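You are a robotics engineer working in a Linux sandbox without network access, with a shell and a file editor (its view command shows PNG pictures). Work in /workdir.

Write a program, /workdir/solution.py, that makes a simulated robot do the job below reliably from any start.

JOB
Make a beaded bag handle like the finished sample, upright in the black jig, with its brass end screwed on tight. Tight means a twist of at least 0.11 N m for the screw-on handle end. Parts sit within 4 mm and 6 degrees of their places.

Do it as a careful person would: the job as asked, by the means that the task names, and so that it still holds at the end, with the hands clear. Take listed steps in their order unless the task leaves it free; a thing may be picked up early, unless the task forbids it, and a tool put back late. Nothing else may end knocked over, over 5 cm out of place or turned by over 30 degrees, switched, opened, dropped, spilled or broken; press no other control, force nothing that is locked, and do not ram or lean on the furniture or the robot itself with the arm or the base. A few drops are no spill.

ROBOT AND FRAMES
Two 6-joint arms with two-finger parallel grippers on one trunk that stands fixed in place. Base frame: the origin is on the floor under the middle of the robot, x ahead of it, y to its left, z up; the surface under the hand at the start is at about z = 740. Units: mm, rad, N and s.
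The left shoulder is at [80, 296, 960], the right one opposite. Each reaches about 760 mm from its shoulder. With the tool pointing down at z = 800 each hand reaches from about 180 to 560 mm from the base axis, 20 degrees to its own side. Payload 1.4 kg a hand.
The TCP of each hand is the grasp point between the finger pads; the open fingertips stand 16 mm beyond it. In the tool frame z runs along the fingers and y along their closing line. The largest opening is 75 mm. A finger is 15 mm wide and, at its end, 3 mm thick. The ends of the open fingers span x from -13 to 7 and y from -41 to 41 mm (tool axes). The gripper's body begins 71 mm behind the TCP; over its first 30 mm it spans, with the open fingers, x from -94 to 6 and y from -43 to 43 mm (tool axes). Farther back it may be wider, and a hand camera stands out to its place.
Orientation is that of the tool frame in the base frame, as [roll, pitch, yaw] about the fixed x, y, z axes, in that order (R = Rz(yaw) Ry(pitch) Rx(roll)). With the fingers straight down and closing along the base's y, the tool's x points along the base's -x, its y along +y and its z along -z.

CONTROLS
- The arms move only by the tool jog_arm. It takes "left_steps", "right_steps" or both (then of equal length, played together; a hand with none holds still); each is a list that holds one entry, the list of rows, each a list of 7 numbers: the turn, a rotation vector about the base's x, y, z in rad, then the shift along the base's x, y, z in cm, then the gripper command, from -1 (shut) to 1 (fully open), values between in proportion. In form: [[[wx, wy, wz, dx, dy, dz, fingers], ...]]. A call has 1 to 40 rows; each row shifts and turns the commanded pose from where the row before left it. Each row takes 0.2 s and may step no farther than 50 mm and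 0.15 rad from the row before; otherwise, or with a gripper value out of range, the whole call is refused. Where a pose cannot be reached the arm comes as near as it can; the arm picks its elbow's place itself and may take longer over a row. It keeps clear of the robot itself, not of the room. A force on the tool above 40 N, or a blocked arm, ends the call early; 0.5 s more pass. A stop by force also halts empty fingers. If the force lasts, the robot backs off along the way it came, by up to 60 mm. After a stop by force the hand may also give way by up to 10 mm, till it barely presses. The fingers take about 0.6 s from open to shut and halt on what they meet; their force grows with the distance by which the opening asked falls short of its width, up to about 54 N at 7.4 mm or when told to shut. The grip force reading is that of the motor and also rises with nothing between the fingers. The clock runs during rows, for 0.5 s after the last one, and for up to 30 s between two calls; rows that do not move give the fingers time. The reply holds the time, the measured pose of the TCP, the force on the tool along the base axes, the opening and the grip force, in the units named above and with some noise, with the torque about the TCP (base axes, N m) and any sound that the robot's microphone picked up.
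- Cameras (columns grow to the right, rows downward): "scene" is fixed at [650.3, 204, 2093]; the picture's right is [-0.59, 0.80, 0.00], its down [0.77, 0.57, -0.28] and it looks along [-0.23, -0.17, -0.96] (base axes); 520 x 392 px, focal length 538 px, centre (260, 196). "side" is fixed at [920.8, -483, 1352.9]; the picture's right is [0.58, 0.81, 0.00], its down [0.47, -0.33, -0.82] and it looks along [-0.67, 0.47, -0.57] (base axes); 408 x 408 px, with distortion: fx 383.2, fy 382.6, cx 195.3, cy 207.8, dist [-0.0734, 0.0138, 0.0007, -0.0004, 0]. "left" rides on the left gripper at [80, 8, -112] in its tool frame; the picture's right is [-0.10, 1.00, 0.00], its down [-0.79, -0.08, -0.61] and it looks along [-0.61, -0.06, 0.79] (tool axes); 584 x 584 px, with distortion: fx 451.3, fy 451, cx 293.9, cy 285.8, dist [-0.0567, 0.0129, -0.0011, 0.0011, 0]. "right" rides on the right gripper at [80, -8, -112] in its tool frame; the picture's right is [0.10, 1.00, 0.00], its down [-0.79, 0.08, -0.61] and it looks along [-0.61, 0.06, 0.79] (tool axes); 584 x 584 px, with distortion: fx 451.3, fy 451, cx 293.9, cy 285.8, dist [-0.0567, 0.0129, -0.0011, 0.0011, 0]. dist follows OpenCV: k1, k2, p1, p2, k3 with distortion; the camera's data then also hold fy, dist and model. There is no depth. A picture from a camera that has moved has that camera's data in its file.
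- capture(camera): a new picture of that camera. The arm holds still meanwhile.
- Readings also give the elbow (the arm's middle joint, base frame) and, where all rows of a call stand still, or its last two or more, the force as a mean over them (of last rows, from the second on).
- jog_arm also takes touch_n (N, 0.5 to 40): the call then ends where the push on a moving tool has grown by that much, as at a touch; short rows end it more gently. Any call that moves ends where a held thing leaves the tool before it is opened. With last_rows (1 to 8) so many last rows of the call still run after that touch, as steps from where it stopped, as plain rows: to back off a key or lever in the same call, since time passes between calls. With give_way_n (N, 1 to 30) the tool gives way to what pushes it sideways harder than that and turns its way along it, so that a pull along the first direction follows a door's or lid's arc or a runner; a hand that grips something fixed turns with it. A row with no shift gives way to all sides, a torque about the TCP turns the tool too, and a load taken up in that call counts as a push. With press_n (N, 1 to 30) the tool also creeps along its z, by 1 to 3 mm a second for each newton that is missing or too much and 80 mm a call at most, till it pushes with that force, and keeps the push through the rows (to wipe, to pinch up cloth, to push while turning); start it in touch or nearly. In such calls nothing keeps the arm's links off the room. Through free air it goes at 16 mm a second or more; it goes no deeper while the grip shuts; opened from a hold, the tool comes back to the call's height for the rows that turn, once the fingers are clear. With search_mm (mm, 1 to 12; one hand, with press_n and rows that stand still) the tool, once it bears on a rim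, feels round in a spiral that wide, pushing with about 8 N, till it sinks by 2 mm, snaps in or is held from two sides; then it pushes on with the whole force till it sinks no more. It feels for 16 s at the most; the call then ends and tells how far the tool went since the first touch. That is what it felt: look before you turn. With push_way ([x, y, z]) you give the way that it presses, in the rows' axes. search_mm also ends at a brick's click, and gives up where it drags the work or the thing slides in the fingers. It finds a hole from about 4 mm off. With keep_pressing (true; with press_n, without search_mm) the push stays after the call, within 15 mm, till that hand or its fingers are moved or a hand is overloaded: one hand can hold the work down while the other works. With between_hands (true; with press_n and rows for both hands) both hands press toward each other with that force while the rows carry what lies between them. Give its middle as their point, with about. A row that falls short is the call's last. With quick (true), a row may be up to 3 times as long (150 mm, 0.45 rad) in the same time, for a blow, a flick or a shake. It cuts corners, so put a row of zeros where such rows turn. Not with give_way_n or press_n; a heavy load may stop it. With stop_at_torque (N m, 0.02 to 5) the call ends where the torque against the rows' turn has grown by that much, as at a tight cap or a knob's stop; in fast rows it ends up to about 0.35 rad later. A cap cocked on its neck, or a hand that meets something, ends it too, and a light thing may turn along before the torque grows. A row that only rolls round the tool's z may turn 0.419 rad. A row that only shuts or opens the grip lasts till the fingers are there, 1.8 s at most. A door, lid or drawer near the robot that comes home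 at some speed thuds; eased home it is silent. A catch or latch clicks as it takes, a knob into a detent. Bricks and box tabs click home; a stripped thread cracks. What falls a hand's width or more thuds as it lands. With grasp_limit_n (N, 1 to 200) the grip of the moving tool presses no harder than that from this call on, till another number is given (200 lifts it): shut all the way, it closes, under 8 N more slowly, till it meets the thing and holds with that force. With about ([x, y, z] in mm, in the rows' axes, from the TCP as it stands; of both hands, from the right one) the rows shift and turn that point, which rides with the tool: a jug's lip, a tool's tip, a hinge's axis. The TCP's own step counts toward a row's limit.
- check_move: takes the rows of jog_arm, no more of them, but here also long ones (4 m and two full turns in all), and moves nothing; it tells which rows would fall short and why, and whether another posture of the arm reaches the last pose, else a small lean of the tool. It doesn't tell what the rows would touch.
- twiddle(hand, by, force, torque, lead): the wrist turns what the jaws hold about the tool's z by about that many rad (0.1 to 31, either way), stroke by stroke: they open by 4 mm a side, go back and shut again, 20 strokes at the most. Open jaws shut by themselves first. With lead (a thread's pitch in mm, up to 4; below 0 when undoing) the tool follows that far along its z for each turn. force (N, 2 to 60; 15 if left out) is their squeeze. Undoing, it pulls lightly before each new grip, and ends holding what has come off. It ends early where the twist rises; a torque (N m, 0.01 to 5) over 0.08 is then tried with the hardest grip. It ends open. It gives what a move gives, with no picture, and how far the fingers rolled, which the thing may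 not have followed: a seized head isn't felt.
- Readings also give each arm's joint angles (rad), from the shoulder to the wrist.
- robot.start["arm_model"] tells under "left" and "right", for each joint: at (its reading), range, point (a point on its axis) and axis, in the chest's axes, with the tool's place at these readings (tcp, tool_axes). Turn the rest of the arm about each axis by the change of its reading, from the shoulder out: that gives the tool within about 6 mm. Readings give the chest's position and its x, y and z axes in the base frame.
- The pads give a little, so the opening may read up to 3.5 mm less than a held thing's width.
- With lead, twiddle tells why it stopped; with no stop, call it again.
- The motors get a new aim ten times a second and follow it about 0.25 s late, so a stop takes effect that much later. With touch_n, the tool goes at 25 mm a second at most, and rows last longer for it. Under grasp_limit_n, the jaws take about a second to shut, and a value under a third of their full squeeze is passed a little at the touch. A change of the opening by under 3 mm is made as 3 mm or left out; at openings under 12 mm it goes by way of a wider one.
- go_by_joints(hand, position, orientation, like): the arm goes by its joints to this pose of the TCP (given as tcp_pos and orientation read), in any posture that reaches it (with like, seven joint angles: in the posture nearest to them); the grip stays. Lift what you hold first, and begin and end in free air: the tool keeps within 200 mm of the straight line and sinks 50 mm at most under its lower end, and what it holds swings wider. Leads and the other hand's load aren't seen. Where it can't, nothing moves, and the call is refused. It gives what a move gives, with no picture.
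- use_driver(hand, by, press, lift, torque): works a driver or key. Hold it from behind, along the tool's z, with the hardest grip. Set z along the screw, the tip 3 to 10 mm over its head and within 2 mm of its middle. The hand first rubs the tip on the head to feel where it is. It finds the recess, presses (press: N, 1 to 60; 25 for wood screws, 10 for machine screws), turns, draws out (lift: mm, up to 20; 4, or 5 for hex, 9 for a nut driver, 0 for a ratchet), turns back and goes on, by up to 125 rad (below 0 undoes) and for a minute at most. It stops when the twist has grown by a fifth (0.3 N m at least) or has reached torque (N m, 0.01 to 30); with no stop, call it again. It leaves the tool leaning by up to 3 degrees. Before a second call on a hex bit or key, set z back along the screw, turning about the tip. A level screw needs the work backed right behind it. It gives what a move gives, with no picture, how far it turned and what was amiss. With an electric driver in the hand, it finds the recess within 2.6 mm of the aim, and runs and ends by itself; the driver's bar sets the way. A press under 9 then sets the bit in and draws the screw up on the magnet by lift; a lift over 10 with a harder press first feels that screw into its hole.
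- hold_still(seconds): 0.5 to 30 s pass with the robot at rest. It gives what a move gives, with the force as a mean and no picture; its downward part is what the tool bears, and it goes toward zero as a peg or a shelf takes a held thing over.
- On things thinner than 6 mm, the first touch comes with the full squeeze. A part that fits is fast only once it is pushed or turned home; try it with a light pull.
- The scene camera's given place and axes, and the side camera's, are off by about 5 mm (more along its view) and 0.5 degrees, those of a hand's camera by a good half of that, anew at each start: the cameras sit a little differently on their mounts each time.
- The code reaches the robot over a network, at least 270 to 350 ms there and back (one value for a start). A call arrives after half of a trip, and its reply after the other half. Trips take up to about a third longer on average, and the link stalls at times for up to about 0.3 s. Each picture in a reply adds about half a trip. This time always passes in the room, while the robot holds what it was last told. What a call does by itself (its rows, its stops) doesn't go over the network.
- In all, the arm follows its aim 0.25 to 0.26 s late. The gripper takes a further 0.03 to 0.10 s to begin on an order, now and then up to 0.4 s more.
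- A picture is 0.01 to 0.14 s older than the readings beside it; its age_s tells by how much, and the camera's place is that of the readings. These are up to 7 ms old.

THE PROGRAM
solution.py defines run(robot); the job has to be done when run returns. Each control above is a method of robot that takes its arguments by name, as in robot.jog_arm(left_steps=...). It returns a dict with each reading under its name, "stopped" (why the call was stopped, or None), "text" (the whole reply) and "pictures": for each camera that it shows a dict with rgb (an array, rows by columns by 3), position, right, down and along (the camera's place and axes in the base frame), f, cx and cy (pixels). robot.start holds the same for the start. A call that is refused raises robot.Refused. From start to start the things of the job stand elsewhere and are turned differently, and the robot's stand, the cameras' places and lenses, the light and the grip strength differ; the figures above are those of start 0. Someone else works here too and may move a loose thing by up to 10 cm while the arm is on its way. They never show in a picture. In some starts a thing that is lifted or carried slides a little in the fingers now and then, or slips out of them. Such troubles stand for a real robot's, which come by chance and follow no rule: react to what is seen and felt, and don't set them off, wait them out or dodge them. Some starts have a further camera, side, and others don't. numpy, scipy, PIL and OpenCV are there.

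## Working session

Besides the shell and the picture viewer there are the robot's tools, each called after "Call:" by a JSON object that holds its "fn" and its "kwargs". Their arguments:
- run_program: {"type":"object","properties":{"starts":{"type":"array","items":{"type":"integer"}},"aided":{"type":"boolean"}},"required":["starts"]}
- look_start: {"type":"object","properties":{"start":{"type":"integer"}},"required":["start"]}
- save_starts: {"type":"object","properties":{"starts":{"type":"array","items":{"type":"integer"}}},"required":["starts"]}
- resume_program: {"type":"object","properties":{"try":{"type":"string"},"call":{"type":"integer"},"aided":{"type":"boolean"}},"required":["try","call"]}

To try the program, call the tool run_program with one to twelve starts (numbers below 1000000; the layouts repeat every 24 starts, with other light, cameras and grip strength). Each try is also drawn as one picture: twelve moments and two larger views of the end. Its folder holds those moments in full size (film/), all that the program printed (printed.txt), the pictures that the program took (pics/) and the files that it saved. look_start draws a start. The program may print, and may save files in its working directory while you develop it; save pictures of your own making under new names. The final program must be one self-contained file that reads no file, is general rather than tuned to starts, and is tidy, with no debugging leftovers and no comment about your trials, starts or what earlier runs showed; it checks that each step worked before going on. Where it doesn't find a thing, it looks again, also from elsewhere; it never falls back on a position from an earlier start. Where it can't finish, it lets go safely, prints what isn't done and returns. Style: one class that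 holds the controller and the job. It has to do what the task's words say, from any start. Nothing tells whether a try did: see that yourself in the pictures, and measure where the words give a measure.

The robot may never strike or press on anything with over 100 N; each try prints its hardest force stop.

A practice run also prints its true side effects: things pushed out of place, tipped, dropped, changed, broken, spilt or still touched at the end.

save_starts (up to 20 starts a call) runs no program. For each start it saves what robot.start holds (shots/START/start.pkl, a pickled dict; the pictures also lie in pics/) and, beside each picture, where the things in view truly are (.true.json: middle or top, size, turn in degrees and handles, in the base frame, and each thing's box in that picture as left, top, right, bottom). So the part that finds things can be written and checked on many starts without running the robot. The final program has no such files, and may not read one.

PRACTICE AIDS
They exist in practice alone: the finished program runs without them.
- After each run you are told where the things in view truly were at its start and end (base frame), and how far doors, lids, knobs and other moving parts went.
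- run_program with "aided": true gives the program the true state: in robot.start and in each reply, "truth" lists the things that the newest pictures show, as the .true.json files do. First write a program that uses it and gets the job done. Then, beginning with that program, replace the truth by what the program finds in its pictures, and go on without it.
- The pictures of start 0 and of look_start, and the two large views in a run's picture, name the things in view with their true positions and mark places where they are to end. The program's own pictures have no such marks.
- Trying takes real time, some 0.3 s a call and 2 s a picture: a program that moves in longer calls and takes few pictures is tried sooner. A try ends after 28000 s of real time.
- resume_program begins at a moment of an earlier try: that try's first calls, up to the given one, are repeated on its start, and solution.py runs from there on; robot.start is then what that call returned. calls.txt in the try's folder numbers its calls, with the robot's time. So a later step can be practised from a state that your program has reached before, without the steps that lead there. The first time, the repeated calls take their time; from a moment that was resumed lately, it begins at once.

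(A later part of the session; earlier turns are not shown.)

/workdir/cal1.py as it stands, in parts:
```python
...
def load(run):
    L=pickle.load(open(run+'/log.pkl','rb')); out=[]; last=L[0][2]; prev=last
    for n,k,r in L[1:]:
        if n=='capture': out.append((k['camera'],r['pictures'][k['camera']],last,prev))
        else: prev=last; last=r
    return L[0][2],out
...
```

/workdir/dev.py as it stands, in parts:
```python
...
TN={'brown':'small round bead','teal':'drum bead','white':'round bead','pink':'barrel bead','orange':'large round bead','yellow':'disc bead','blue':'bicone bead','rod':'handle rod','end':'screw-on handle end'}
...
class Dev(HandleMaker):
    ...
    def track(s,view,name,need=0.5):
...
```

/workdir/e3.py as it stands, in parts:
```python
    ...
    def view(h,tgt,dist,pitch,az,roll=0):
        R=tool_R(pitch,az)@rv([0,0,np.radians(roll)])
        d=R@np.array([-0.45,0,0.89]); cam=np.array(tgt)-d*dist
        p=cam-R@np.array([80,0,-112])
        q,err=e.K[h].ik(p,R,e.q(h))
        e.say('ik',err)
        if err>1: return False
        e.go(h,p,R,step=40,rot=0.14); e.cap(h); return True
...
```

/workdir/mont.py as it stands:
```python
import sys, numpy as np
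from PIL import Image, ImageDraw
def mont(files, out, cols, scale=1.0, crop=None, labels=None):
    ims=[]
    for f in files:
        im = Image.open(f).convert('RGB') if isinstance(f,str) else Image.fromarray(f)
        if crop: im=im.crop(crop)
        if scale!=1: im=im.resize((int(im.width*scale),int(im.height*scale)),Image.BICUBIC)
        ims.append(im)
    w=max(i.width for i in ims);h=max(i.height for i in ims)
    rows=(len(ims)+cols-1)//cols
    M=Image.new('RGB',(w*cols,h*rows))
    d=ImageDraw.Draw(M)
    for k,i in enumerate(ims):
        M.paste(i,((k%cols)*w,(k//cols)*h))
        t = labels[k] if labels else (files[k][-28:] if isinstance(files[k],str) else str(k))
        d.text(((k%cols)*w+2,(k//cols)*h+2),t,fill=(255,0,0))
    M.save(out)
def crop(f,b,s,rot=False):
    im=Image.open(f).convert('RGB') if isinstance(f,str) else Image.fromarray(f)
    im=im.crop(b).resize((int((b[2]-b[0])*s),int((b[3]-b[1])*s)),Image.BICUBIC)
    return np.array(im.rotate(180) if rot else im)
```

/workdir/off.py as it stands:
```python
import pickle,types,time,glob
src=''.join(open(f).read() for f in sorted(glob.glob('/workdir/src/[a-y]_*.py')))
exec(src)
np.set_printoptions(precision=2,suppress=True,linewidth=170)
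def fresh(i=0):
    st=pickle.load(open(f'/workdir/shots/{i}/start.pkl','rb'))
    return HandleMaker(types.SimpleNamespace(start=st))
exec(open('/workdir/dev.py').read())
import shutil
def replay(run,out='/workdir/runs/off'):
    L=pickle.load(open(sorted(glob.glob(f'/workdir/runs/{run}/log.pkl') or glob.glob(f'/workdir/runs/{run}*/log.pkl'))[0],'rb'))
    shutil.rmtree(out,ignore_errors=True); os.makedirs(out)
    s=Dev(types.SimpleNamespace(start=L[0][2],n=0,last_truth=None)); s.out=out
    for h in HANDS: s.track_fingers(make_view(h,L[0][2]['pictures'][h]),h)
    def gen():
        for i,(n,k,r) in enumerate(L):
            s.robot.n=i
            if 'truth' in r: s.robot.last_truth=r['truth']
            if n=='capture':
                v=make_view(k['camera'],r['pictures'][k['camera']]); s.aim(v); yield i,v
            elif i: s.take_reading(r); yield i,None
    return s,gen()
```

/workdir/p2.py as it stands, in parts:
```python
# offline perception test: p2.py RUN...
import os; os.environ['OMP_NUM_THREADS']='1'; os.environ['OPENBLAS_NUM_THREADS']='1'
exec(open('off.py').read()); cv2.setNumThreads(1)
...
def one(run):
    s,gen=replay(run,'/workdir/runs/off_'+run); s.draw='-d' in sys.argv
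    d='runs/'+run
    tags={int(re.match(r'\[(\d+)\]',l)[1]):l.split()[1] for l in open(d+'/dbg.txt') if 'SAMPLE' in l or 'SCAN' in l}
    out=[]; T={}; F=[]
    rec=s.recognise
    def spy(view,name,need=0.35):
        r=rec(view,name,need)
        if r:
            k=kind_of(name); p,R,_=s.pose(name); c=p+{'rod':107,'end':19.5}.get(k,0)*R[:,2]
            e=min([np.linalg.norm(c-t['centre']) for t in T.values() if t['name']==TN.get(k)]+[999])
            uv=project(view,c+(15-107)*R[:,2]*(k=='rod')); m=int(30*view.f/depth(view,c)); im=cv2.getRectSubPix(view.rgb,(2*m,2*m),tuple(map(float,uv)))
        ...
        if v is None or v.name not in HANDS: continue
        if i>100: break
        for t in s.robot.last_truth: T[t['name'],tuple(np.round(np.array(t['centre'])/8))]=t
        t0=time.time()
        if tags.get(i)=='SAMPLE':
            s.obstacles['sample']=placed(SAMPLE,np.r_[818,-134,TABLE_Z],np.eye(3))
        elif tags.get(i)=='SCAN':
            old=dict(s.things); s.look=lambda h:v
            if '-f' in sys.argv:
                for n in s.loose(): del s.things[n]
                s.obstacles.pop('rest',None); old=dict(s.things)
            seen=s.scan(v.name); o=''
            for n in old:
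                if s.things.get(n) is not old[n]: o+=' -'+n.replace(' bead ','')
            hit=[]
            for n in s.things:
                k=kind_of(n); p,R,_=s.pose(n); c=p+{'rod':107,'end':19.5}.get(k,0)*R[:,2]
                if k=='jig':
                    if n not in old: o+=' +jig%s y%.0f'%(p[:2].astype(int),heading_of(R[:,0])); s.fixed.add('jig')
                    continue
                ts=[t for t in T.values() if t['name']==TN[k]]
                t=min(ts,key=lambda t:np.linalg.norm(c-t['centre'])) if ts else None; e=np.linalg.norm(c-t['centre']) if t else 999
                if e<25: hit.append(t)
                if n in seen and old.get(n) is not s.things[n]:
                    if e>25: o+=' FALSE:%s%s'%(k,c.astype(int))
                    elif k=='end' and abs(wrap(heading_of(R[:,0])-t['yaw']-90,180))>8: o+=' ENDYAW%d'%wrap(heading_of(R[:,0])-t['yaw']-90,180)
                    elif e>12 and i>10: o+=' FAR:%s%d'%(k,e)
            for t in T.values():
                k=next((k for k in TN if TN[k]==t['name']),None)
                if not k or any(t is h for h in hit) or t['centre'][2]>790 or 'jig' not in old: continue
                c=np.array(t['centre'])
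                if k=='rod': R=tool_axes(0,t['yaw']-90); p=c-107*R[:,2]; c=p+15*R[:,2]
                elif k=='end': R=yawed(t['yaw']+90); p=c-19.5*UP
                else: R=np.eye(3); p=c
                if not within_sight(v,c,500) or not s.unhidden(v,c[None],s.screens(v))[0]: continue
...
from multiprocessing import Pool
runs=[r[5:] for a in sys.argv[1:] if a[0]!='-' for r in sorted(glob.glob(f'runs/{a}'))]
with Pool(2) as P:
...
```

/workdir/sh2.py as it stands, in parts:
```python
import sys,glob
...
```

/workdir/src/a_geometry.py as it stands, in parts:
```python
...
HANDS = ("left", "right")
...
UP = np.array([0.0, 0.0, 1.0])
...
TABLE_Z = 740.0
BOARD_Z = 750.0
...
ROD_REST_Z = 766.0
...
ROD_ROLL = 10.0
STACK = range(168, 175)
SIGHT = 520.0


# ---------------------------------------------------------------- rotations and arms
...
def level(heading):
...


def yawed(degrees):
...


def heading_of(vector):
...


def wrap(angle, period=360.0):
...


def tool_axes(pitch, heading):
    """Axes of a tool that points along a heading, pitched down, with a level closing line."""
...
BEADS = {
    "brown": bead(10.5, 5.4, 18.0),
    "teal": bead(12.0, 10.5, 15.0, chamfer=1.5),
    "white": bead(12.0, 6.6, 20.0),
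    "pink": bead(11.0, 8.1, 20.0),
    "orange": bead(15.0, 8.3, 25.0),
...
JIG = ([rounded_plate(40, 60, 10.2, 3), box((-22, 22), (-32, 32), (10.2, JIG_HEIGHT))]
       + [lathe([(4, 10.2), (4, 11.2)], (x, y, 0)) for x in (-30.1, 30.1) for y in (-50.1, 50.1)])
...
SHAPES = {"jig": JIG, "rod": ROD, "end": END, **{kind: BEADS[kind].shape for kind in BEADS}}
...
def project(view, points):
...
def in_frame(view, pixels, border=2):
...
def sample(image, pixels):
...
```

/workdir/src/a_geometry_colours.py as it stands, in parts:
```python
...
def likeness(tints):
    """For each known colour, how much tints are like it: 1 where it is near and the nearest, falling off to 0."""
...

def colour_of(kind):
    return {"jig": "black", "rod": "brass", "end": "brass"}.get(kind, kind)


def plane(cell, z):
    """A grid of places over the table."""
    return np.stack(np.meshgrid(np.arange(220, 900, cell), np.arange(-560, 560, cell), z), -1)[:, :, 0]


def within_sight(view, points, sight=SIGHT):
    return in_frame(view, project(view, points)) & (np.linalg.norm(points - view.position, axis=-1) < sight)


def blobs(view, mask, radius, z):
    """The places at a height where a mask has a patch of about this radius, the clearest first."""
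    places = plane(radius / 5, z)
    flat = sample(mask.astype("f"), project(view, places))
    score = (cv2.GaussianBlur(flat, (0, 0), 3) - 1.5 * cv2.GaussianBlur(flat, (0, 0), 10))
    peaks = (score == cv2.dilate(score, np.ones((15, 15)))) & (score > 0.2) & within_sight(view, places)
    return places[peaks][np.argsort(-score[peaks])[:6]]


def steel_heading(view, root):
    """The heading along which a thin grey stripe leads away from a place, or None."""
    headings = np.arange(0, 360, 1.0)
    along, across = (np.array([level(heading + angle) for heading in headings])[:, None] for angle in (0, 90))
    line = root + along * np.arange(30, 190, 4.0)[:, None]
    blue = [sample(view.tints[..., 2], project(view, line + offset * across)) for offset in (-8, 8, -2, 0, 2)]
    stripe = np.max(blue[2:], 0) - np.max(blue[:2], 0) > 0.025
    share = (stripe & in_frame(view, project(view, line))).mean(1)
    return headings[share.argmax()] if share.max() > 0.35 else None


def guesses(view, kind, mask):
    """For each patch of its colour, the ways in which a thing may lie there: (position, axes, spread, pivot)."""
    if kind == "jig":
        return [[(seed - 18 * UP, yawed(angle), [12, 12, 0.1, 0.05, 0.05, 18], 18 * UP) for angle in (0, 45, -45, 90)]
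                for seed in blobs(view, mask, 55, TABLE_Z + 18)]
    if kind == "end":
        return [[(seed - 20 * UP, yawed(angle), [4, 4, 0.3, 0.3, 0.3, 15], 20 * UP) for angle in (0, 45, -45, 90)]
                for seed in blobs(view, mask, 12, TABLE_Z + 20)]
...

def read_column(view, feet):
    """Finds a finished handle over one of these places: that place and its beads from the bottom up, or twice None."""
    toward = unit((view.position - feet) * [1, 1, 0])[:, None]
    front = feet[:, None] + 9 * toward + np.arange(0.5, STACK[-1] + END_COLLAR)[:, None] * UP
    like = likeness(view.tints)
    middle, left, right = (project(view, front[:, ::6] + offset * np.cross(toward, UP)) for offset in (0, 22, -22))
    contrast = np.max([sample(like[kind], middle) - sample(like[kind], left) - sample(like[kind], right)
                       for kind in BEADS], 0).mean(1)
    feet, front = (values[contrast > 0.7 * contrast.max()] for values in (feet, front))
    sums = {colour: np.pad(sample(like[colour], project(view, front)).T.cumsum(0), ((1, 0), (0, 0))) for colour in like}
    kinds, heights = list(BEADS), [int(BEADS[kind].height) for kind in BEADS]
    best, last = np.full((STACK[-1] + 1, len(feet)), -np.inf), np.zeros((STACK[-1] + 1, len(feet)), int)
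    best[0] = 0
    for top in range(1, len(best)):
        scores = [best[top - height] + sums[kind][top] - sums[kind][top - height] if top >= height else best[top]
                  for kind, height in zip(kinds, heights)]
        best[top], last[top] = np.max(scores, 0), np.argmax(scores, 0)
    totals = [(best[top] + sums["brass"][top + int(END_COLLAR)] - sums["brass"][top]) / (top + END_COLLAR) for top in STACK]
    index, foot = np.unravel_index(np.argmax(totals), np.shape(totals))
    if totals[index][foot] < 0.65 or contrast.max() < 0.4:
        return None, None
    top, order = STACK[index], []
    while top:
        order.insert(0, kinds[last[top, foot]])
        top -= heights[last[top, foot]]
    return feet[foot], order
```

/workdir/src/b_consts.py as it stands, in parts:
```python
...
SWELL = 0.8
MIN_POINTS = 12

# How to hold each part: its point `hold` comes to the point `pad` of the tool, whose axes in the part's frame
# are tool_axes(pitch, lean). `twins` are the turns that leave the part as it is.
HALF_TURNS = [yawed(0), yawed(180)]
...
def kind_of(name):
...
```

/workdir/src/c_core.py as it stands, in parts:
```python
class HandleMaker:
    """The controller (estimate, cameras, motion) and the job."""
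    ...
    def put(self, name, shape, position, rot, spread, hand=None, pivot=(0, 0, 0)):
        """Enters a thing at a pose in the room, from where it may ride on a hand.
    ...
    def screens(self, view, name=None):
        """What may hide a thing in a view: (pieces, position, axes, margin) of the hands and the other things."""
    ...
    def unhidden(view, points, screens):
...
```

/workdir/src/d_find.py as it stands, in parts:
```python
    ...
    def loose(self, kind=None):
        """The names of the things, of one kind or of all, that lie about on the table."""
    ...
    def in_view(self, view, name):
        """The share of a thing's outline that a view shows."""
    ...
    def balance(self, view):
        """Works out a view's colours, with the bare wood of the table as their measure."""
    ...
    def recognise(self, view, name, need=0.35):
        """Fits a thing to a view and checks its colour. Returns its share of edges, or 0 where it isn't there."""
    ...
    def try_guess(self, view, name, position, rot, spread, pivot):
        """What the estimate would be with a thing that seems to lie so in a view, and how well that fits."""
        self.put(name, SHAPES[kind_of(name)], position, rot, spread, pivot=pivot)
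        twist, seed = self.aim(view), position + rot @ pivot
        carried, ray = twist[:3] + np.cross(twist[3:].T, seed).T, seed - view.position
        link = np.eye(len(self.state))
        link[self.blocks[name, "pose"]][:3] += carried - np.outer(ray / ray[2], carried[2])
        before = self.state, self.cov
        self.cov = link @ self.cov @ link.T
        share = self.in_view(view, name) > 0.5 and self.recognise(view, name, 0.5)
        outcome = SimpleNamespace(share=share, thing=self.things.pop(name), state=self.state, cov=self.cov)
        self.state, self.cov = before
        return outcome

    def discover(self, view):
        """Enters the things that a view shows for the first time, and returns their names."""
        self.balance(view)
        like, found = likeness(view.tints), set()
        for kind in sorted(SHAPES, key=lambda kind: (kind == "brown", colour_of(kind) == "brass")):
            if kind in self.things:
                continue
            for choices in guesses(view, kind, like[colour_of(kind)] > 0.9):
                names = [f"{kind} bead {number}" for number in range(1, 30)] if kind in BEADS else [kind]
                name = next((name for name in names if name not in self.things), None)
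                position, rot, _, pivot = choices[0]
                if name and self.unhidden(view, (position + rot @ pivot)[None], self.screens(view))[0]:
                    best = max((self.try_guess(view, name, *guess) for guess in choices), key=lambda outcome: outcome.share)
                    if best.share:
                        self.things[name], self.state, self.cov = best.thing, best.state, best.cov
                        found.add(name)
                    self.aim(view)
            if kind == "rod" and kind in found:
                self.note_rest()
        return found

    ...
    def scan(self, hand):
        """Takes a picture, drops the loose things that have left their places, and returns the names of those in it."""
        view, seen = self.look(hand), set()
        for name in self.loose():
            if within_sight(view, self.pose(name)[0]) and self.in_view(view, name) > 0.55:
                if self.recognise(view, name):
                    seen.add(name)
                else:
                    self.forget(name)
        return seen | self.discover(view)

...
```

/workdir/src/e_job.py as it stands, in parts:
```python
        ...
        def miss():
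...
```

```bash
cd /workdir && cat > p6.py <<'E'
exec(open('off.py').read())
from mont import *
F=sum([pickle.load(open(f,'rb')) for f in sorted(glob.glob('runs/off_029*/F.pkl'))],[])
F=[f for f in F if f['k']!='jig']
for f in F:
    li=likeness(f['tin'])[colour_of(f['k'])]; lo=likeness(f['tout'])[colour_of(f['k'])]
    f['c']=np.mean(li-lo>0.4); f['dt']=np.median(np.linalg.norm(f['tin']-f['tout'],axis=1))
for k in SHAPES:
    for ok in (1,0):
        A=[f for f in F if f['k']==k and (f['e']<22)==ok and (k!='end' or f['share']>0.5)]
        if A: print(k,ok,len(A),'share',np.percentile([f['share'] for f in A],[0,5,25,50,95,100]),'c',np.percentile([f['c'] for f in A],[0,5,50,95,100]),'dt',100*np.percentile([f['dt'] for f in A],[0,5,50,95,100]))
A=sorted([f for f in F if f['e']>22],key=lambda f:-f['share'])[:42]
mont([cv2.resize(f['im'].copy(),(96,96)) for f in A],'v/a.png',14,labels=['%s %.2f'%(f['k'],f['share']) for f in A])
E
python3 p6.py
```

```text
rod 1 53 share [0.65 0.75 0.83 0.9  0.95 0.97] c [0.11 0.16 0.25 0.33 0.45] dt [10.37 11.44 13.25 14.81 15.63]
rod 0 3 share [0.51 0.52 0.56 0.6  0.81 0.84] c [0.13 0.13 0.16 0.29 0.3 ] dt [11.14 11.17 11.41 11.94 12.  ]
end 1 242 share [0.51 0.54 0.65 0.87 0.98 1.  ] c [0.33 0.48 0.7  0.94 1.  ] dt [ 3.19 12.5  20.58 25.26 26.84]
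end 0 14 share [0.51 0.53 0.59 0.7  0.9  0.9 ] c [0.38 0.4  0.72 0.94 0.95] dt [ 3.73  4.92 18.15 22.01 22.15]
brown 1 221 share [0.51 0.59 0.65 0.69 0.82 0.91] c [0.24 0.58 0.66 0.8  0.95] dt [ 5.48 18.8  21.43 22.6  23.18]
brown 0 72 share [0.51 0.51 0.53 0.56 0.68 0.82] c [0.   0.   0.31 0.58 0.96] dt [ 1.72  2.9   5.04  8.84 11.3 ]
teal 1 236 share [0.57 0.66 0.74 0.78 0.88 0.94] c [0.49 0.63 0.7  0.75 0.82] dt [ 8.12 14.02 15.76 18.3  19.36]
white 1 206 share [0.52 0.67 0.74 0.8  0.92 1.  ] c [0.15 0.31 0.53 0.64 0.81] dt [3.98 4.67 5.7  6.79 7.39]
white 0 15 share [0.52 0.53 0.56 0.59 0.7  0.74] c [0.06 0.17 0.26 0.66 0.74] dt [ 1.39  1.42  2.77 14.34 15.82]
pink 1 224 share [0.7  0.75 0.83 0.87 0.98 1.  ] c [0.28 0.6  0.68 0.76 1.  ] dt [10.72 13.32 17.09 18.44 19.14]
orange 1 101 share [0.52 0.62 0.68 0.74 0.86 0.94] c [0.4  0.53 0.62 0.71 1.  ] dt [18.26 20.87 26.54 32.35 33.66]
orange 0 2 share [0.51 0.51 0.51 0.52 0.53 0.53] c [0.25 0.26 0.31 0.37 0.37] dt [11.69 11.78 12.59 13.4  13.49]
yellow 1 115 share [0.51 0.6  0.66 0.71 0.87 0.95] c [0.42 0.6  0.71 0.76 0.8 ] dt [19.02 21.11 31.34 34.08 35.41]
blue 1 121 share [0.6  0.69 0.79 0.83 0.94 0.97] c [0.28 0.55 0.63 0.76 0.87] dt [ 7.87 16.47 18.21 19.98 20.53]
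```

View /workdir/v/a.png

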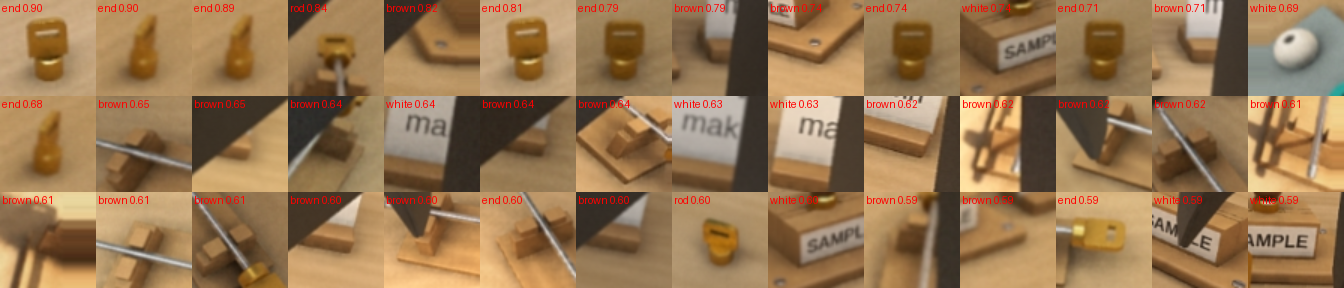

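```bash
cd /workdir && cat > p7.py <<'E'
exec(open('off.py').read())
from mont import *
import sys
col={'brown':(110,30,0),'teal':(0,200,170),'white':(255,255,255),'pink':(255,0,160),'orange':(255,110,0),'yellow':(255,255,0),'blue':(0,0,255),'brass':(0,200,0),'black':(0,0,0),'wood':(200,170,120),'shadow':(120,100,70),'board':(120,130,140)}
ims=[]
for a in sys.argv[1:]:
    run,idx=a.split(':'); idx=[int(x) for x in idx.split(',')]
    s,gen=replay(run)
    for i,v in gen:
        if i in idx and v is not None:
            s.balance(v); d=likeness(v.tints); D=np.array(list(d.values())); lab=np.array([col[k] for k in d],np.uint8)[D.argmax(0)]; lab[D.max(0)<0.9]=(60,0,90)
            ims+=[v.rgb[:440][::-1,::-1].copy(),lab[:440][::-1,::-1].copy()]
        if i>max(idx): break
mont(ims,'v/a.png',4,0.58,labels=['']*len(ims))
E
python3 p7.py 029_start9:25,80 029_start14:78,86 029_start19:44 029_start91:44
```

```text
(no output)
```

View /workdir/v/a.png

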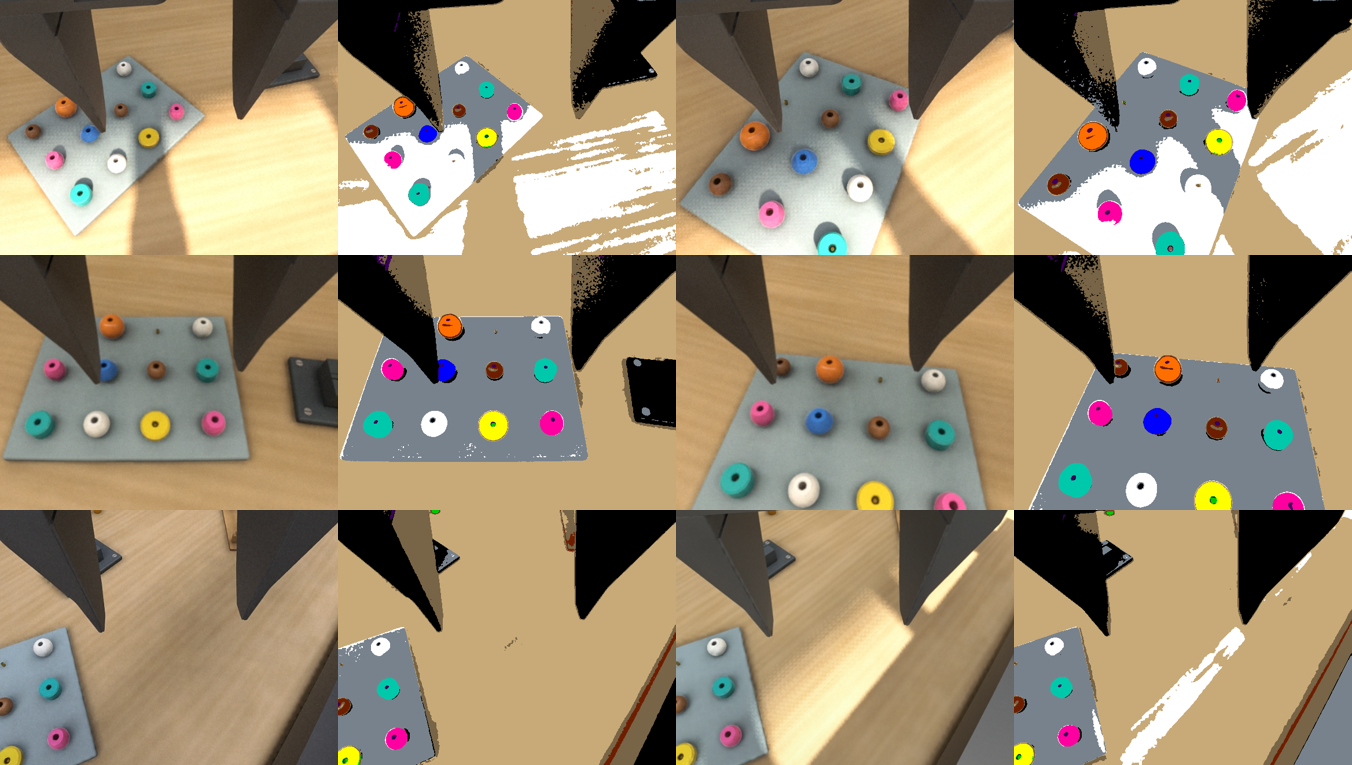

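```bash
cd /workdir && grep -E "^\[(78|86)\]" runs/off_029_start14/dbg.txt | head -3; cat > p8.py <<'E'
exec(open('off.py').read())
import sys
run,idx=sys.argv[1].split(':'); idx=[int(x) for x in idx.split(',')]
s,gen=replay(run); s.put('jig',JIG,[550,0,740.],np.eye(3),[10,10,0.1,0.05,0.05,1.5]); s.fixed.add('jig')
for i,v in gen:
    if v is None: continue
    s.draw=i>=24
    if i<24: s.track(v,'jig')
    if i in idx:
        for n in s.loose(): del s.things[n]
        s.discover(v)
    if i>max(idx): break
E
python3 p8.py 029_start14:78,86; sed -E 's/ +/ /g' runs/off/dbg.txt | grep -v fingers | cut -c1-120; python3 sh2.py 8 off/:78-86:bead
```

```text
[78] track left teal bead 1 0.76 (0.75 n=149) px [-1.01 -0.18] pos [464.33 309.65 758.75] d [-0.47 -1.55 1.25] z [0. 0.1
[78] track left teal bead 2 0.69 (0.68 n=143) px [ 0.19 -0.84] pos [550.2 157.74 757.92] d [-1. 0.14 0.42] z [0.09 0.04]
[78] track left white bead 1 0.76 (0.77 n=114) px [ 0.24 -1.78] pos [610.14 167.22 759.27] d [-1.06 0.02 -0.73] z [-0.09
[78] track left white bead 2 0.00 (0.07 n=148) px [0. 0.] pos [472. 126.4 760. ] d [0. 0. 0.] z [0. 0.] yaw 0.0
[78] track left white bead 2 0.00 (0.06 n=141) px [0. 0.] pos [440.8 323.2 760. ] d [0. 0. 0.] z [0. 0.] yaw 0.0
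[78] track left white bead 2 0.00 (0.04 n=148) px [0. 0.] pos [464.8 169.6 760. ] d [0. 0. 0.] z [0. 0.] yaw 0.0
[78] track left white bead 2 0.00 (0.03 n=148) px [0. 0.] pos [450.4 275.2 760. ] d [0. 0. 0.] z [0. 0.] yaw 0.0
[78] track left white bead 2 0.00 (0.01 n=148) px [0. 0.] pos [457.6 222.4 760. ] d [0. 0. 0.] z [0. 0.] yaw 0.0
[78] track left pink bead 1 0.83 (0.84 n=151) px [-0.12 -0.06] pos [523.34 319.55 760.47] d [-0.26 -0.45 0.47] z [0.1 0.
[78] track left pink bead 2 0.87 (0.88 n=148) px [-0.92 1.28] pos [491.14 147.91 760.31] d [ 0.54 -0.49 0.31] z [-0.08 -
[78] track left orange bead 1 0.83 (0.80 n=124) px [ 2.15 -0.13] pos [592.29 275.77 762.01] d [ 0.29 1.77 -0.49] z [-0.0
[78] track left yellow bead 1 0.00 (0.36 n=147) px [0. 0.] pos [483.2 201.6 755. ] d [0. 0. 0.] z [0. 0.] yaw 0.0
[78] track left blue bead 1 0.86 (0.85 n=74) px [6.37 1.75] pos [533.18 266.23 759.38] d [ 1.18 4.63 -0.62] z [-0.05 -0.
[78] track left brown bead 1 0.67 (0.65 n=117) px [1.31 0.77] pos [541.61 211.64 758.87] d [ 0.31 0.94 -0.13] z [-0.19 0
[86] track left teal bead 1 0.77 (0.79 n=163) px [-1.73 1.92] pos [465.41 310.07 759.09] d [ 0.61 -1.13 1.59] z [0.02 0.
[86] track left teal bead 2 0.75 (0.77 n=150) px [ 0.84 -3.05] pos [550.79 158.44 758.41] d [-2.81 0.84 0.91] z [ 0.1 -0
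[86] track left white bead 1 0.72 (0.71 n=126) px [ 1.27 -3.43] pos [611.36 167.55 759.19] d [-2.24 0.35 -0.81] z [ 0.01
[86] track left white bead 2 0.00 (0.06 n=147) px [0. 0.] pos [493.6 330.4 760. ] d [0. 0. 0.] z [0. 0.] yaw 0.0
[86] track left white bead 2 0.00 (0.00 n=153) px [0. 0.] pos [505.6 227.2 760. ] d [0. 0. 0.] z [0. 0.] yaw 0.0
[86] track left white bead 2 0.00 (0.00 n=158) px [0. 0.] pos [503.2 179.2 760. ] d [0. 0. 0.] z [0. 0.] yaw 0.0
[86] track left white bead 2 0.00 (0.00 n=148) px [0. 0.] pos [500.8 287.2 760. ] d [0. 0. 0.] z [0. 0.] yaw 0.0
[86] track left pink bead 1 0.79 (0.78 n=160) px [-0.23 1.8 ] pos [524.62 320.46 759.95] d [ 1.02 0.46 -0.05] z [-0.1 -0
[86] track left orange bead 1 0.73 (0.73 n=132) px [-0.24 -2.89] pos [593.22 276.47 761.85] d [-1.78 -0.53 -0.65] z [0.0
[86] track left blue bead 1 0.81 (0.82 n=141) px [-1.49 2.17] pos [533.62 266.6 759.79] d [ 1.62 -0.2 -0.21] z [ 0.01 -0
[86] track left brown bead 1 0.63 (0.63 n=131) px [-1.23 1.64] pos [542.55 212.42 758.55] d [ 1.25 -0.38 -0.45] z [-0.18
[86] track left brown bead 2 0.60 (0.59 n=70) px [3.27 0.67] pos [582.71 330.43 759.41] d [-0.59 2.13 0.41] z [-0.1 0.04Traceback (most recent call last):
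  File "/workdir/sh2.py", line 11, in <module>
    mont(ims,'/workdir/v/a.png',cols,labels=[f.split('/')[-3][4:]+' '+f.split('/')[-1][:-4] for f in fs]); print(len(fs))
    ~~~~^^^^^^^^^^^^^^^^^^^^^^^^^^^^^^^^^^^^^^^^^^^^^^^^^^^^^^^^^^^^^^^^^^^^^^^^^^^^^^^^^^^^^^^^^^^^^^^^^
  File "/workdir/mont.py", line 10, in mont
    w=max(i.width for i in ims);h=max(i.height for i in ims)
ValueError: max() iterable argument is empty
```

```bash
cd /workdir && python3 - <<'E'
f='src/a_geometry_colours.py'; s=open(f).read()
a=s.index('def colour_of'); b=s.index('def read_column')
s=s[:a]+'''def colour_of(kind):
    return {"jig": "black", "rod": "brass", "end": "brass"}.get(kind, kind)


def plane(cell, z, farthest=900):
    """A grid of places over the table."""
    return np.stack(np.meshgrid(np.arange(220, farthest, cell), np.arange(-560, 560, cell), z), -1)[:, :, 0]


def within_sight(view, points):
    return in_frame(view, project(view, points)) & (np.linalg.norm(points - view.position, axis=-1) < SIGHT)


def blobs(view, colour, radius, z, on_board=False):
    """The places at a height, and in reach, where a patch of a colour and radius stands out; the clearest first."""
    places = plane(radius / 5, z, REACH)
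    tints = sample(view.tints, project(view, places))
    like = likeness(tints)
    field = 40 * tints[..., 3] if colour == "white" else like[colour]
    score, own, grey, around = (cv2.GaussianBlur(image, (0, 0), blur) for image, blur in (
        (field, 3), (like[colour], 3), (like["board"] + like["white"], 12), (field, 10)))
    score -= around
    peaks = (score == cv2.dilate(score, np.ones((15, 15)))) & (score > 0.28) & (own > 0.3) & within_sight(view, places)
    peaks &= grey >= 0.3 * on_board
    return places[peaks][np.argsort(-score[peaks])[:6]]


def steel_heading(view, root):
    """The heading along which a thin grey stripe leads away from a place, or None."""
    headings = np.arange(0, 360, 1.0)
    along, across = (np.array([level(heading + angle) for heading in headings])[:, None] for angle in (0, 90))
    line = root + along * np.arange(30, 190, 4.0)[:, None]
    blue = [sample(view.tints[..., 2], project(view, line + offset * across)) for offset in (-8, 8, -2, 0, 2)]
    stripe = np.max(blue[2:], 0) - np.max(blue[:2], 0) > 0.025
    share = (stripe & in_frame(view, project(view, line))).mean(1)
    return headings[share.argmax()] if share.max() > 0.35 else None


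def guesses(view, kind):
    """For each patch of its colour, the ways in which a thing may lie there: (position, axes, spread, pivot)."""
    if kind == "jig":
        return [[(seed - 18 * UP, yawed(angle), [12, 12, 0.1, 0.05, 0.05, 18], 18 * UP) for angle in (0, 45, -45, 90)]
                for seed in blobs(view, "black", 55, TABLE_Z + 18)]
    if kind == "end":
        return [[(seed - 20 * UP, yawed(angle), [4, 4, 0.3, 0.3, 0.3, 15], 20 * UP) for angle in (0, 45, -45, 90)]
                for seed in blobs(view, "brass", 12, TABLE_Z + 20)]
    if kind == "rod":
        stripes = [(seed, steel_heading(view, seed)) for seed in blobs(view, "brass", 12, ROD_REST_Z)]
        return [[(seed - 15 * level(heading), tool_axes(0, heading) @ yawed(ROD_ROLL), [0.7, 3, 4, 2, 0.7, 4], 15 * UP)]
                for seed, heading in stripes if heading is not None]
    return [[(seed, np.eye(3), [3, 3, 2, 0.5, 0.5, 1], 0 * UP)]
            for seed in blobs(view, kind, BEADS[kind].radius, BOARD_Z + BEADS[kind].height / 2, on_board=True)]


'''+s[b:]
open(f,'w').write(s)
f='src/a_geometry.py'; s=open(f).read(); s=s.replace("SIGHT = 520.0\n","SIGHT = 520.0\nREACH = 765.0\n"); open(f,'w').write(s)
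f='src/d_find.py'; s=open(f).read()
s=s.replace("        like, found = likeness(view.tints), set()\n","        found = set()\n").replace("guesses(view, kind, like[colour_of(kind)] > 0.9)","guesses(view, kind)")
s=s.replace("self.recognise(view, name, 0.5)","self.recognise(view, name, CLEARLY[kind_of(name)])").replace("                if self.recognise(view, name):\n","                if self.recognise(view, name, CLEARLY[kind_of(name)]):\n")
open(f,'w').write(s)
f='src/b_consts.py'; s=open(f).read(); s=s.replace("MIN_POINTS = 12\n",'MIN_POINTS = 12\n# The share of its outline that has to lie on edges for a thing to count as found on the table.\nCLEARLY = {"jig": 0.5, "rod": 0.62, "end": 0.68, **dict.fromkeys(BEADS, 0.45)}\n'); open(f,'w').write(s)
f='p2.py'; s=open(f).read()
s=s.replace("            if '-f' in sys.argv:\n","            if 'jig' in s.things: s.track(v,'jig')\n            if '-f' in sys.argv:\n").replace("e>12 and i>10","e>16 and i>10").replace("if e>25:","if e>25+25*(i<10):")
open(f,'w').write(s)
E
time python3 p2.py '029_start*' -f 2>&1 | cut -c1-600
```

```text
multiprocessing.pool.RemoteTraceback: 
"""
Traceback (most recent call last):
  File "/workdir/p2.py", line 59, in one
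    if not within_sight(v,c,500) or not s.unhidden(v,c[None],s.screens(v))[0]: continue
           ~~~~~~~~~~~~^^^^^^^^^
TypeError: within_sight() takes 2 positional arguments but 3 were given
"""

The above exception was the direct cause of the following exception:

Traceback (most recent call last):
  File "/workdir/p2.py", line 69, in <module>
    for o in P.imap(one,runs): print(o,flush=True)
             ~~~~~~^^^^^^^^^^
TypeError: within_sight() takes 2 positional arguments but 3 were given
real	0m9.921s
user	0m17.571s
sys	0m0.358s
```

```bash
cd /workdir && sed -i 's/within_sight(v,c,500)/within_sight(v,c)/' p2.py && time python3 p2.py '029_start*' -f 2>&1 | cut -c1-600
```

```text
029_start11 n=6 4: +jig[553   6] y2 | 27: MISS:rod(335) | 42: MISS:rod(383) | 46: FALSE:white[441 288 760] FALSE:white[421 234 761] | 50: MISS:rod(316) | 64: MISS:end(495) | 84: MISS:pink(287) MISS:brown(311) | 92: MISS:teal(312) MISS:pink(341) MISS:white(292) MISS:brown(381)
029_start14 n=7 4: +jig[561  17] y6 | 40: MISS:rod(398) | 72: ENDYAW-37 | 80: MISS:teal(248) | 84: MISS:blue(228) | 86: MISS:yellow(230) | 88: MISS:teal(232) | 90: MISS:teal(320)
029_start19 n=8 4: +jig[557   7] y3 | 48: MISS:white(461) | 58: MISS:white(391) | 88: MISS:yellow(262) | 92: MISS:teal(297)
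029_start23 n=6 4: +jig[565   9] y3 | 44: MISS:white(420) | 46: MISS:white(460) MISS:yellow(411) | 64: FALSE:end[ 759 -118  759] MISS:end(459) | 78: MISS:white(294) | 88: MISS:yellow(258) | 92: MISS:white(359) MISS:white(301)
029_start36 n=10 4: +jig[555   4] y1 | 25: MISS:white(457) | 40: MISS:rod(391) | 42: MISS:rod(392) | 56: MISS:pink(427) | 66: MISS:pink(267) | 68: MISS:yellow(274) | 84: MISS:yellow(235) | 86: MISS:yellow(230)
029_start53 n=8 4: +jig[544  -8] y-2 | 46: MISS:white(506) MISS:white(397) | 50: MISS:rod(366) | 54: MISS:yellow(308) | 82: MISS:yellow(256) | 84: MISS:yellow(267) MISS:blue(250) | 90: MISS:white(367) MISS:white(294)
029_start73 n=8 4: +jig[535 -16] y-5 | 25: MISS:white(330) | 44: MISS:yellow(368) | 48: MISS:white(385) | 58: MISS:white(325) | 62: MISS:rod(265) | 66: MISS:white(269) | 68: MISS:brown(293) | 80: MISS:white(285) | 82: MISS:orange(310) MISS:white(255) | 84: MISS:white(291) | 86: MISS:yellow(252) | 88: MISS:white(262) MISS:yellow(256) | 90: MISS:white(329) MISS:white(255) MISS:yellow(276) | 92: MISS:white(321) | 94: MISS:white(275)
029_start9 n=8 4: +jig[545  -6] y0 | 46: FALSE:white[436 213 757] | 54: FALSE:brown[ 351 -181  759] | 56: MISS:white(348) | 58: MISS:white(343) | 66: MISS:brown(282) | 78: MISS:white(270) | 80: MISS:teal(249) MISS:white(255) | 82: MISS:yellow(238) | 86: MISS:white(250) | 88: MISS:white(275) | 90: MISS:white(294)
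029_start91 n=8 4: +jig[558   8] y3 | 44: MISS:brown(384) | 46: MISS:white(438) | 88: MISS:white(318) MISS:yellow(266)
029_start98 n=7 4: +jig[538  -7] y-0 | 40: MISS:rod(465) | 66: MISS:yellow(277) | 80: MISS:teal(249) | 82: MISS:white(253) MISS:yellow(240) | 84: MISS:blue(232)
real	7m11.410s
user	12m59.373s
sys	0m8.366s
```

```bash
cd /workdir && for a in 029_start11:27,42,84,92 029_start73:25,66,80,90 029_start14:40,80,84; do python3 p8.py $a; echo $a; sed -E 's/ +/ /g' runs/off/dbg.txt | grep -v fingers | grep " 0.00 " | cut -c1-90; rm -rf runs/offc_${a%%:*}; cp -r runs/off runs/offc_${a%%:*}; done; python3 p7.py 029_start11:27,84,92 029_start73:25,80 029_start14:80
```

```text
029_start11:27,42,84,92
[27] track right yellow bead 1 0.00 (0.29 n=145) px [0. 0.] pos [ 388. -358.4 755. ] d [0.
[27] track right end 0.00 (0.31 n=87) px [0. 0.] pos [ 666.4 -221.6 740. ] d [0. 0. 0.] z 
[42] track right end 0.00 (0.15 n=114) px [0. 0.] pos [ 390.4 -351.2 740. ] d [0. 0. 0.] z
[42] track right end 0.00 (0.15 n=97) px [0. 0.] pos [ 390.4 -351.2 740. ] d [0. 0. 0.] z 
[42] track right end 0.00 (0.19 n=114) px [0. 0.] pos [ 390.4 -351.2 740. ] d [0. 0. 0.] z
[42] track right end 0.00 (0.20 n=96) px [0. 0.] pos [ 390.4 -351.2 740. ] d [0. 0. 0.] z 
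[84] track left white bead 2 0.00 (0.05 n=128) px [0. 0.] pos [592. 248.8 760. ] d [0. 0. 
[84] track left white bead 2 0.00 (0.09 n=136) px [0. 0.] pos [616. 311.2 760. ] d [0. 0. 
[84] track left white bead 2 0.00 (0.00 n=88) px [0. 0.] pos [532. 344.8 760. ] d [0. 0. 0
[84] track left white bead 2 0.00 (0.06 n=119) px [0. 0.] pos [580. 217.6 760. ] d [0. 0. 
[84] track left white bead 2 0.00 (0.01 n=133) px [0. 0.] pos [536.8 227.2 760. ] d [0. 0.
[92] track left white bead 1 0.00 (0.02 n=99) px [0. 0.] pos [541.6 227.2 760. ] d [0. 0. 
[92] track left white bead 1 0.00 (0.11 n=93) px [0. 0.] pos [568. 215.2 760. ] d [0. 0. 0
[92] track left white bead 1 0.00 (0.17 n=103) px [0. 0.] pos [563.2 304. 760. ] d [0. 0. 
[92] track left white bead 2 0.00 (0.13 n=114) px [0. 0.] pos [510.4 296.8 760. ] d [0. 0.
029_start73:25,66,80,90
[25] track left white bead 2 0.00 (0.10 n=134) px [0. 0.] pos [352. 323.2 760. ] d [0. 0. 
[25] track left white bead 2 0.00 (0.20 n=133) px [0. 0.] pos [340. 241.6 760. ] d [0. 0. 
[25] track left white bead 2 0.00 (0.04 n=102) px [0. 0.] pos [469.6 308.8 760. ] d [0. 0.
[25] track left white bead 2 0.00 (0.03 n=122) px [0. 0.] pos [392.8 244. 760. ] d [0. 0. 
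[25] track left white bead 2 0.00 (0.05 n=120) px [0. 0.] pos [378.4 164.8 760. ] d [0. 0.
[66] track left white bead 1 0.00 (0.00 n=106) px [0. 0.] pos [486.4 210.4 760. ] d [0. 0.
[66] track left end 0.00 (0.16 n=76) px [0. 0.] pos [608.8 -72.8 740. ] d [0. 0. 0.] z [0.
[66] track left end 0.00 (0.23 n=82) px [0. 0.] pos [608.8 -72.8 740. ] d [0. 0. 0.] z [0.
[80] track left white bead 2 0.00 (0.10 n=109) px [0. 0.] pos [500.8 306.4 760. ] d [0. 0.
[80] track left white bead 2 0.00 (0.12 n=93) px [0. 0.] pos [436. 356.8 760. ] d [0. 0. 0
[80] track left white bead 2 0.00 (0.00 n=125) px [0. 0.] pos [402.4 316. 760. ] d [0. 0. 
[80] track left white bead 2 0.00 (0.06 n=136) px [0. 0.] pos [352. 316. 760.] d [0. 0. 0.
[80] track left white bead 2 0.00 (0.20 n=143) px [0. 0.] pos [337.6 236.8 760. ] d [0. 0.
[90] track left white bead 1 0.00 (0.13 n=89) px [0. 0.] pos [484. 172. 760.] d [0. 0. 0.]
[90] track left white bead 1 0.00 (0.06 n=120) px [0. 0.] pos [455.2 203.2 760. ] d [0. 0.
[90] track left white bead 1 0.00 (0.05 n=103) px [0. 0.] pos [433.6 157.6 760. ] d [0. 0.
[90] track left white bead 1 0.00 (0.04 n=139) px [0. 0.] pos [392.8 253.6 760. ] d [0. 0.
[90] track left white bead 1 0.00 (0.12 n=153) px [0. 0.] pos [340. 251.2 760. ] d [0. 0. 
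[90] track left white bead 1 0.00 (0.02 n=133) px [0. 0.] pos [390.4 212.8 760. ] d [0. 0.
029_start14:40,80,84
[40] track right end 0.00 (0.11 n=101) px [0. 0.] pos [ 416.8 -274.4 740. ] d [0. 0. 0.] z
[40] track right end 0.00 (0.23 n=99) px [0. 0.] pos [ 416.8 -274.4 740. ] d [0. 0. 0.] z 
[40] track right end 0.00 (0.15 n=74) px [0. 0.] pos [ 416.8 -274.4 740. ] d [0. 0. 0.] z 
[40] track right end 0.00 (0.14 n=88) px [0. 0.] pos [ 416.8 -274.4 740. ] d [0. 0. 0.] z 
[80] track left white bead 1 0.00 (0.07 n=105) px [0. 0.] pos [613.6 222.4 760. ] d [0. 0.
[80] track left white bead 2 0.00 (0.08 n=119) px [0. 0.] pos [515.2 136. 760. ] d [0. 0. 
[80] track left white bead 3 0.00 (0.00 n=136) px [0. 0.] pos [563.2 301.6 760. ] d [0. 0.
[80] track left white bead 3 0.00 (0.00 n=126) px [0. 0.] pos [517.6 188.8 760. ] d [0. 0.
[84] track left white bead 2 0.00 (0.01 n=145) px [0. 0.] pos [522.4 186.4 760. ] d [0. 0.
[84] track left white bead 2 0.00 (0.07 n=158) px [0. 0.] pos [599.2 308.8 760. ] d [0. 0.
[84] track left white bead 2 0.00 (0.00 n=158) px [0. 0.] pos [515.2 234.4 760. ] d [0. 0.
[84] track left white bead 2 0.00 (0.00 n=136) px [0. 0.] pos [568. 198.4 760. ] d [0. 0. 
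[84] track left white bead 2 0.00 (0.00 n=147) px [0. 0.] pos [568. 239.2 760. ] d [0. 0. 
```

View /workdir/v/a.png

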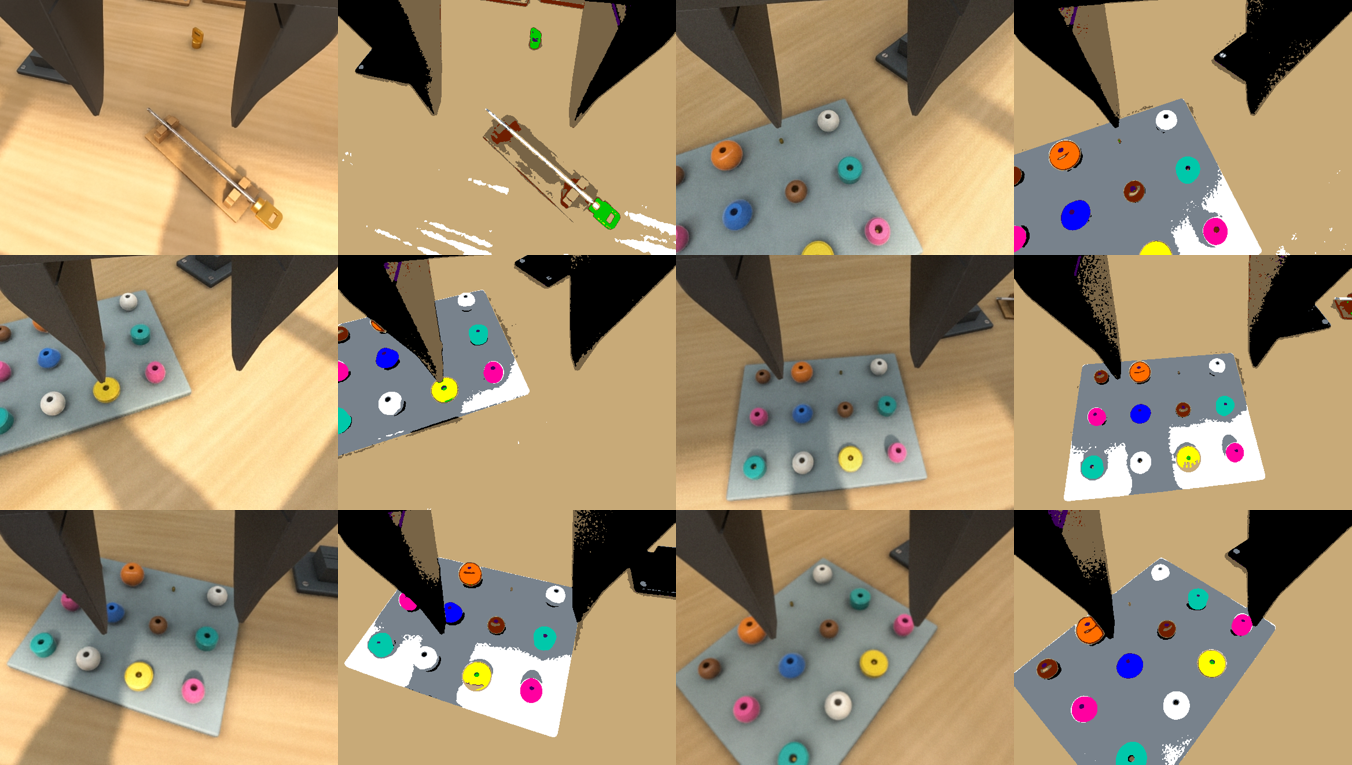

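```bash
cd /workdir && cat > p9.py <<'E'
# cache calibrated scan views (with truth)
import os; os.environ['OMP_NUM_THREADS']='1'; os.environ['OPENBLAS_NUM_THREADS']='1'
exec(open('off.py').read()); cv2.setNumThreads(1)
import re
def one(run):
    s,gen=replay(run,'/workdir/runs/off_'+run); s.draw=False
    tags={int(re.match(r'\[(\d+)\]',l)[1]):l.split()[1] for l in open('runs/'+run+'/dbg.txt') if 'SCAN' in l}
    s.put('jig',JIG,[550,0,740.],np.eye(3),[10,10,0.1,0.05,0.05,1.5]); out=[]; T={}
    for i,v in gen:
        if v is None: continue
        for t in s.robot.last_truth: T[t['name'],tuple(np.round(np.array(t['centre'])/8))]=t
        if v.name in HANDS and s.in_view(v,'jig')>0.4: s.track(v,'jig')
        if i in tags and i>10:
            s.balance(v); v.edges=None; v.run=run; v.i=i; v.light=None; v.tints=v.tints.astype(np.float16); v.screens=s.screens(v); out.append(v)
        if i>95: break
    for v in out: v.truth=list(T.values())
    return out
from multiprocessing import Pool
runs=[r[5:] for a in ('029_*',) for r in sorted(glob.glob(f'runs/{a}'))]
with Pool(2) as P: V=sum(P.map(one,runs),[])
pickle.dump(V,open('scan_views.pkl','wb')); print(len(V))
E
time python3 p9.py
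python3 - <<'E'
f='/workdir/src/a_geometry_colours.py'; s=open(f).read()
a=s.index('def blobs'); b=s.index('def steel_heading')
s=s[:a]+'''def blobs(view, colour, radius, z, on_board=False):
    """The places at a height, and in reach, where a patch of a colour and radius stands out; the clearest first.

    On the board, which looks white in the sun, a white bead is told by its dark hole."""
    def blurred(image, cells):
        return cv2.GaussianBlur(image, (0, 0), cells)

    places = plane(radius / 5, z, REACH)
    tints = sample(view.tints, project(view, places))
    like = likeness(tints)
    own = like[colour] * in_frame(view, project(view, places))
    score = blurred(own, 3) - blurred(own, 10)
    if on_board and colour == "white":
        score = 15 * (blurred(tints[..., 3], 2.0) - blurred(tints[..., 3], 0.7)) * (blurred(own, 2.5) > 0.4)
    score *= blurred(like["board"] + like["white"], 12) >= 0.3 * on_board
    peaks = (score == cv2.dilate(score, np.ones((15, 15)))) & (score > 0.28) & within_sight(view, places)
    return places[peaks][np.argsort(-score[peaks])[:5]]


'''+s[b:]
s=s.replace('''    return [[(seed, np.eye(3), [3, 3, 2, 0.5, 0.5, 1], 0 * UP)]
            for seed in blobs(view, kind, BEADS[kind].radius, BOARD_Z + BEADS[kind].height / 2, on_board=True)]
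''','''    rise = BEADS[kind].height / 2 * (kind == "white")
    return [[(seed - rise * UP, np.eye(3), [3, 3, 2, 0.5, 0.5, 1], 0 * UP)]
            for seed in blobs(view, kind, BEADS[kind].radius, BOARD_Z + BEADS[kind].height / 2 + rise, on_board=True)]
''').replace("    return headings[share.argmax()] if","    view.stripe = share.max()\n    return headings[share.argmax()] if")
open(f,'w').write(s)
E
cat > p10.py <<'E'
exec(open('off.py').read())
import sys,collections
V=pickle.load(open('scan_views.pkl','rb'))
for k in sys.argv[1:]:
    n=hit=false=0; miss=[]; err=[]
    for v in V:
        if (v.name=='left')!=(k in BEADS): continue
        v.tints=v.tints.astype('f'); G=guesses(v,k); S=[g[0][0]+g[0][1]@g[0][3] for g in G]; used=set()
        for t in v.truth:
            if t['name']!=TN[k] or t['centre'][2]>790: continue
            c=np.array(t['centre'])
            if k=='rod': c=c-92*level(t['yaw']-90)
            d=[np.linalg.norm(c-q) for q in S]
            if d and min(d)<20: used.add(int(np.argmin(d)))
            ring=c+np.array([[0,0,8],[8,0,0],[-8,0,0],[0,8,0],[0,-8,0]])
            if not (within_sight(v,ring).all() and HandleMaker.unhidden(v,ring,v.screens).all()): continue
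            n+=1
            if d and min(d)<20:
                hit+=1; err.append(min(d))
                if k=='rod' and abs(wrap(heading_of(G[np.argmin(d)][0][1][:,2])-t['yaw']+90))>4: miss.append(f'{v.run[9:]}:{v.i}H')
            else:
                o=''
                if k=='rod':
                    b=blobs(v,'brass',12,ROD_REST_Z); b=[q for q in b if np.linalg.norm(q-c)<20]
                    if b: steel_heading(v,b[0]); o='s%.2f'%v.stripe
                miss.append(f'{v.run[9:]}:{v.i}{o}')
        false+=sum(1 for j,q in enumerate(S) if j not in used and HandleMaker.unhidden(v,q[None],v.screens)[0])
    print(k,hit,'/',n,'false seeds',false,'err',np.percentile(err,[50,95]),*miss[:25])
E
time python3 p10.py white rod end brown
```

```text
291
white 226 / 230 false seeds 214 err [3.49 7.24] 14:48 23:46 9:46 9:48
rod 54 / 56 false seeds 11 err [3.44 8.88] 53:60s0.10 73:40s0.07
end 63 / 63 false seeds 75 err [ 5.52 15.17]
brown 190 / 190 false seeds 1 err [3.69 6.28]
real	0m28.149s
user	0m38.077s
sys	0m6.625s

real	0m41.659s
user	0m38.490s
sys	0m3.822s
```

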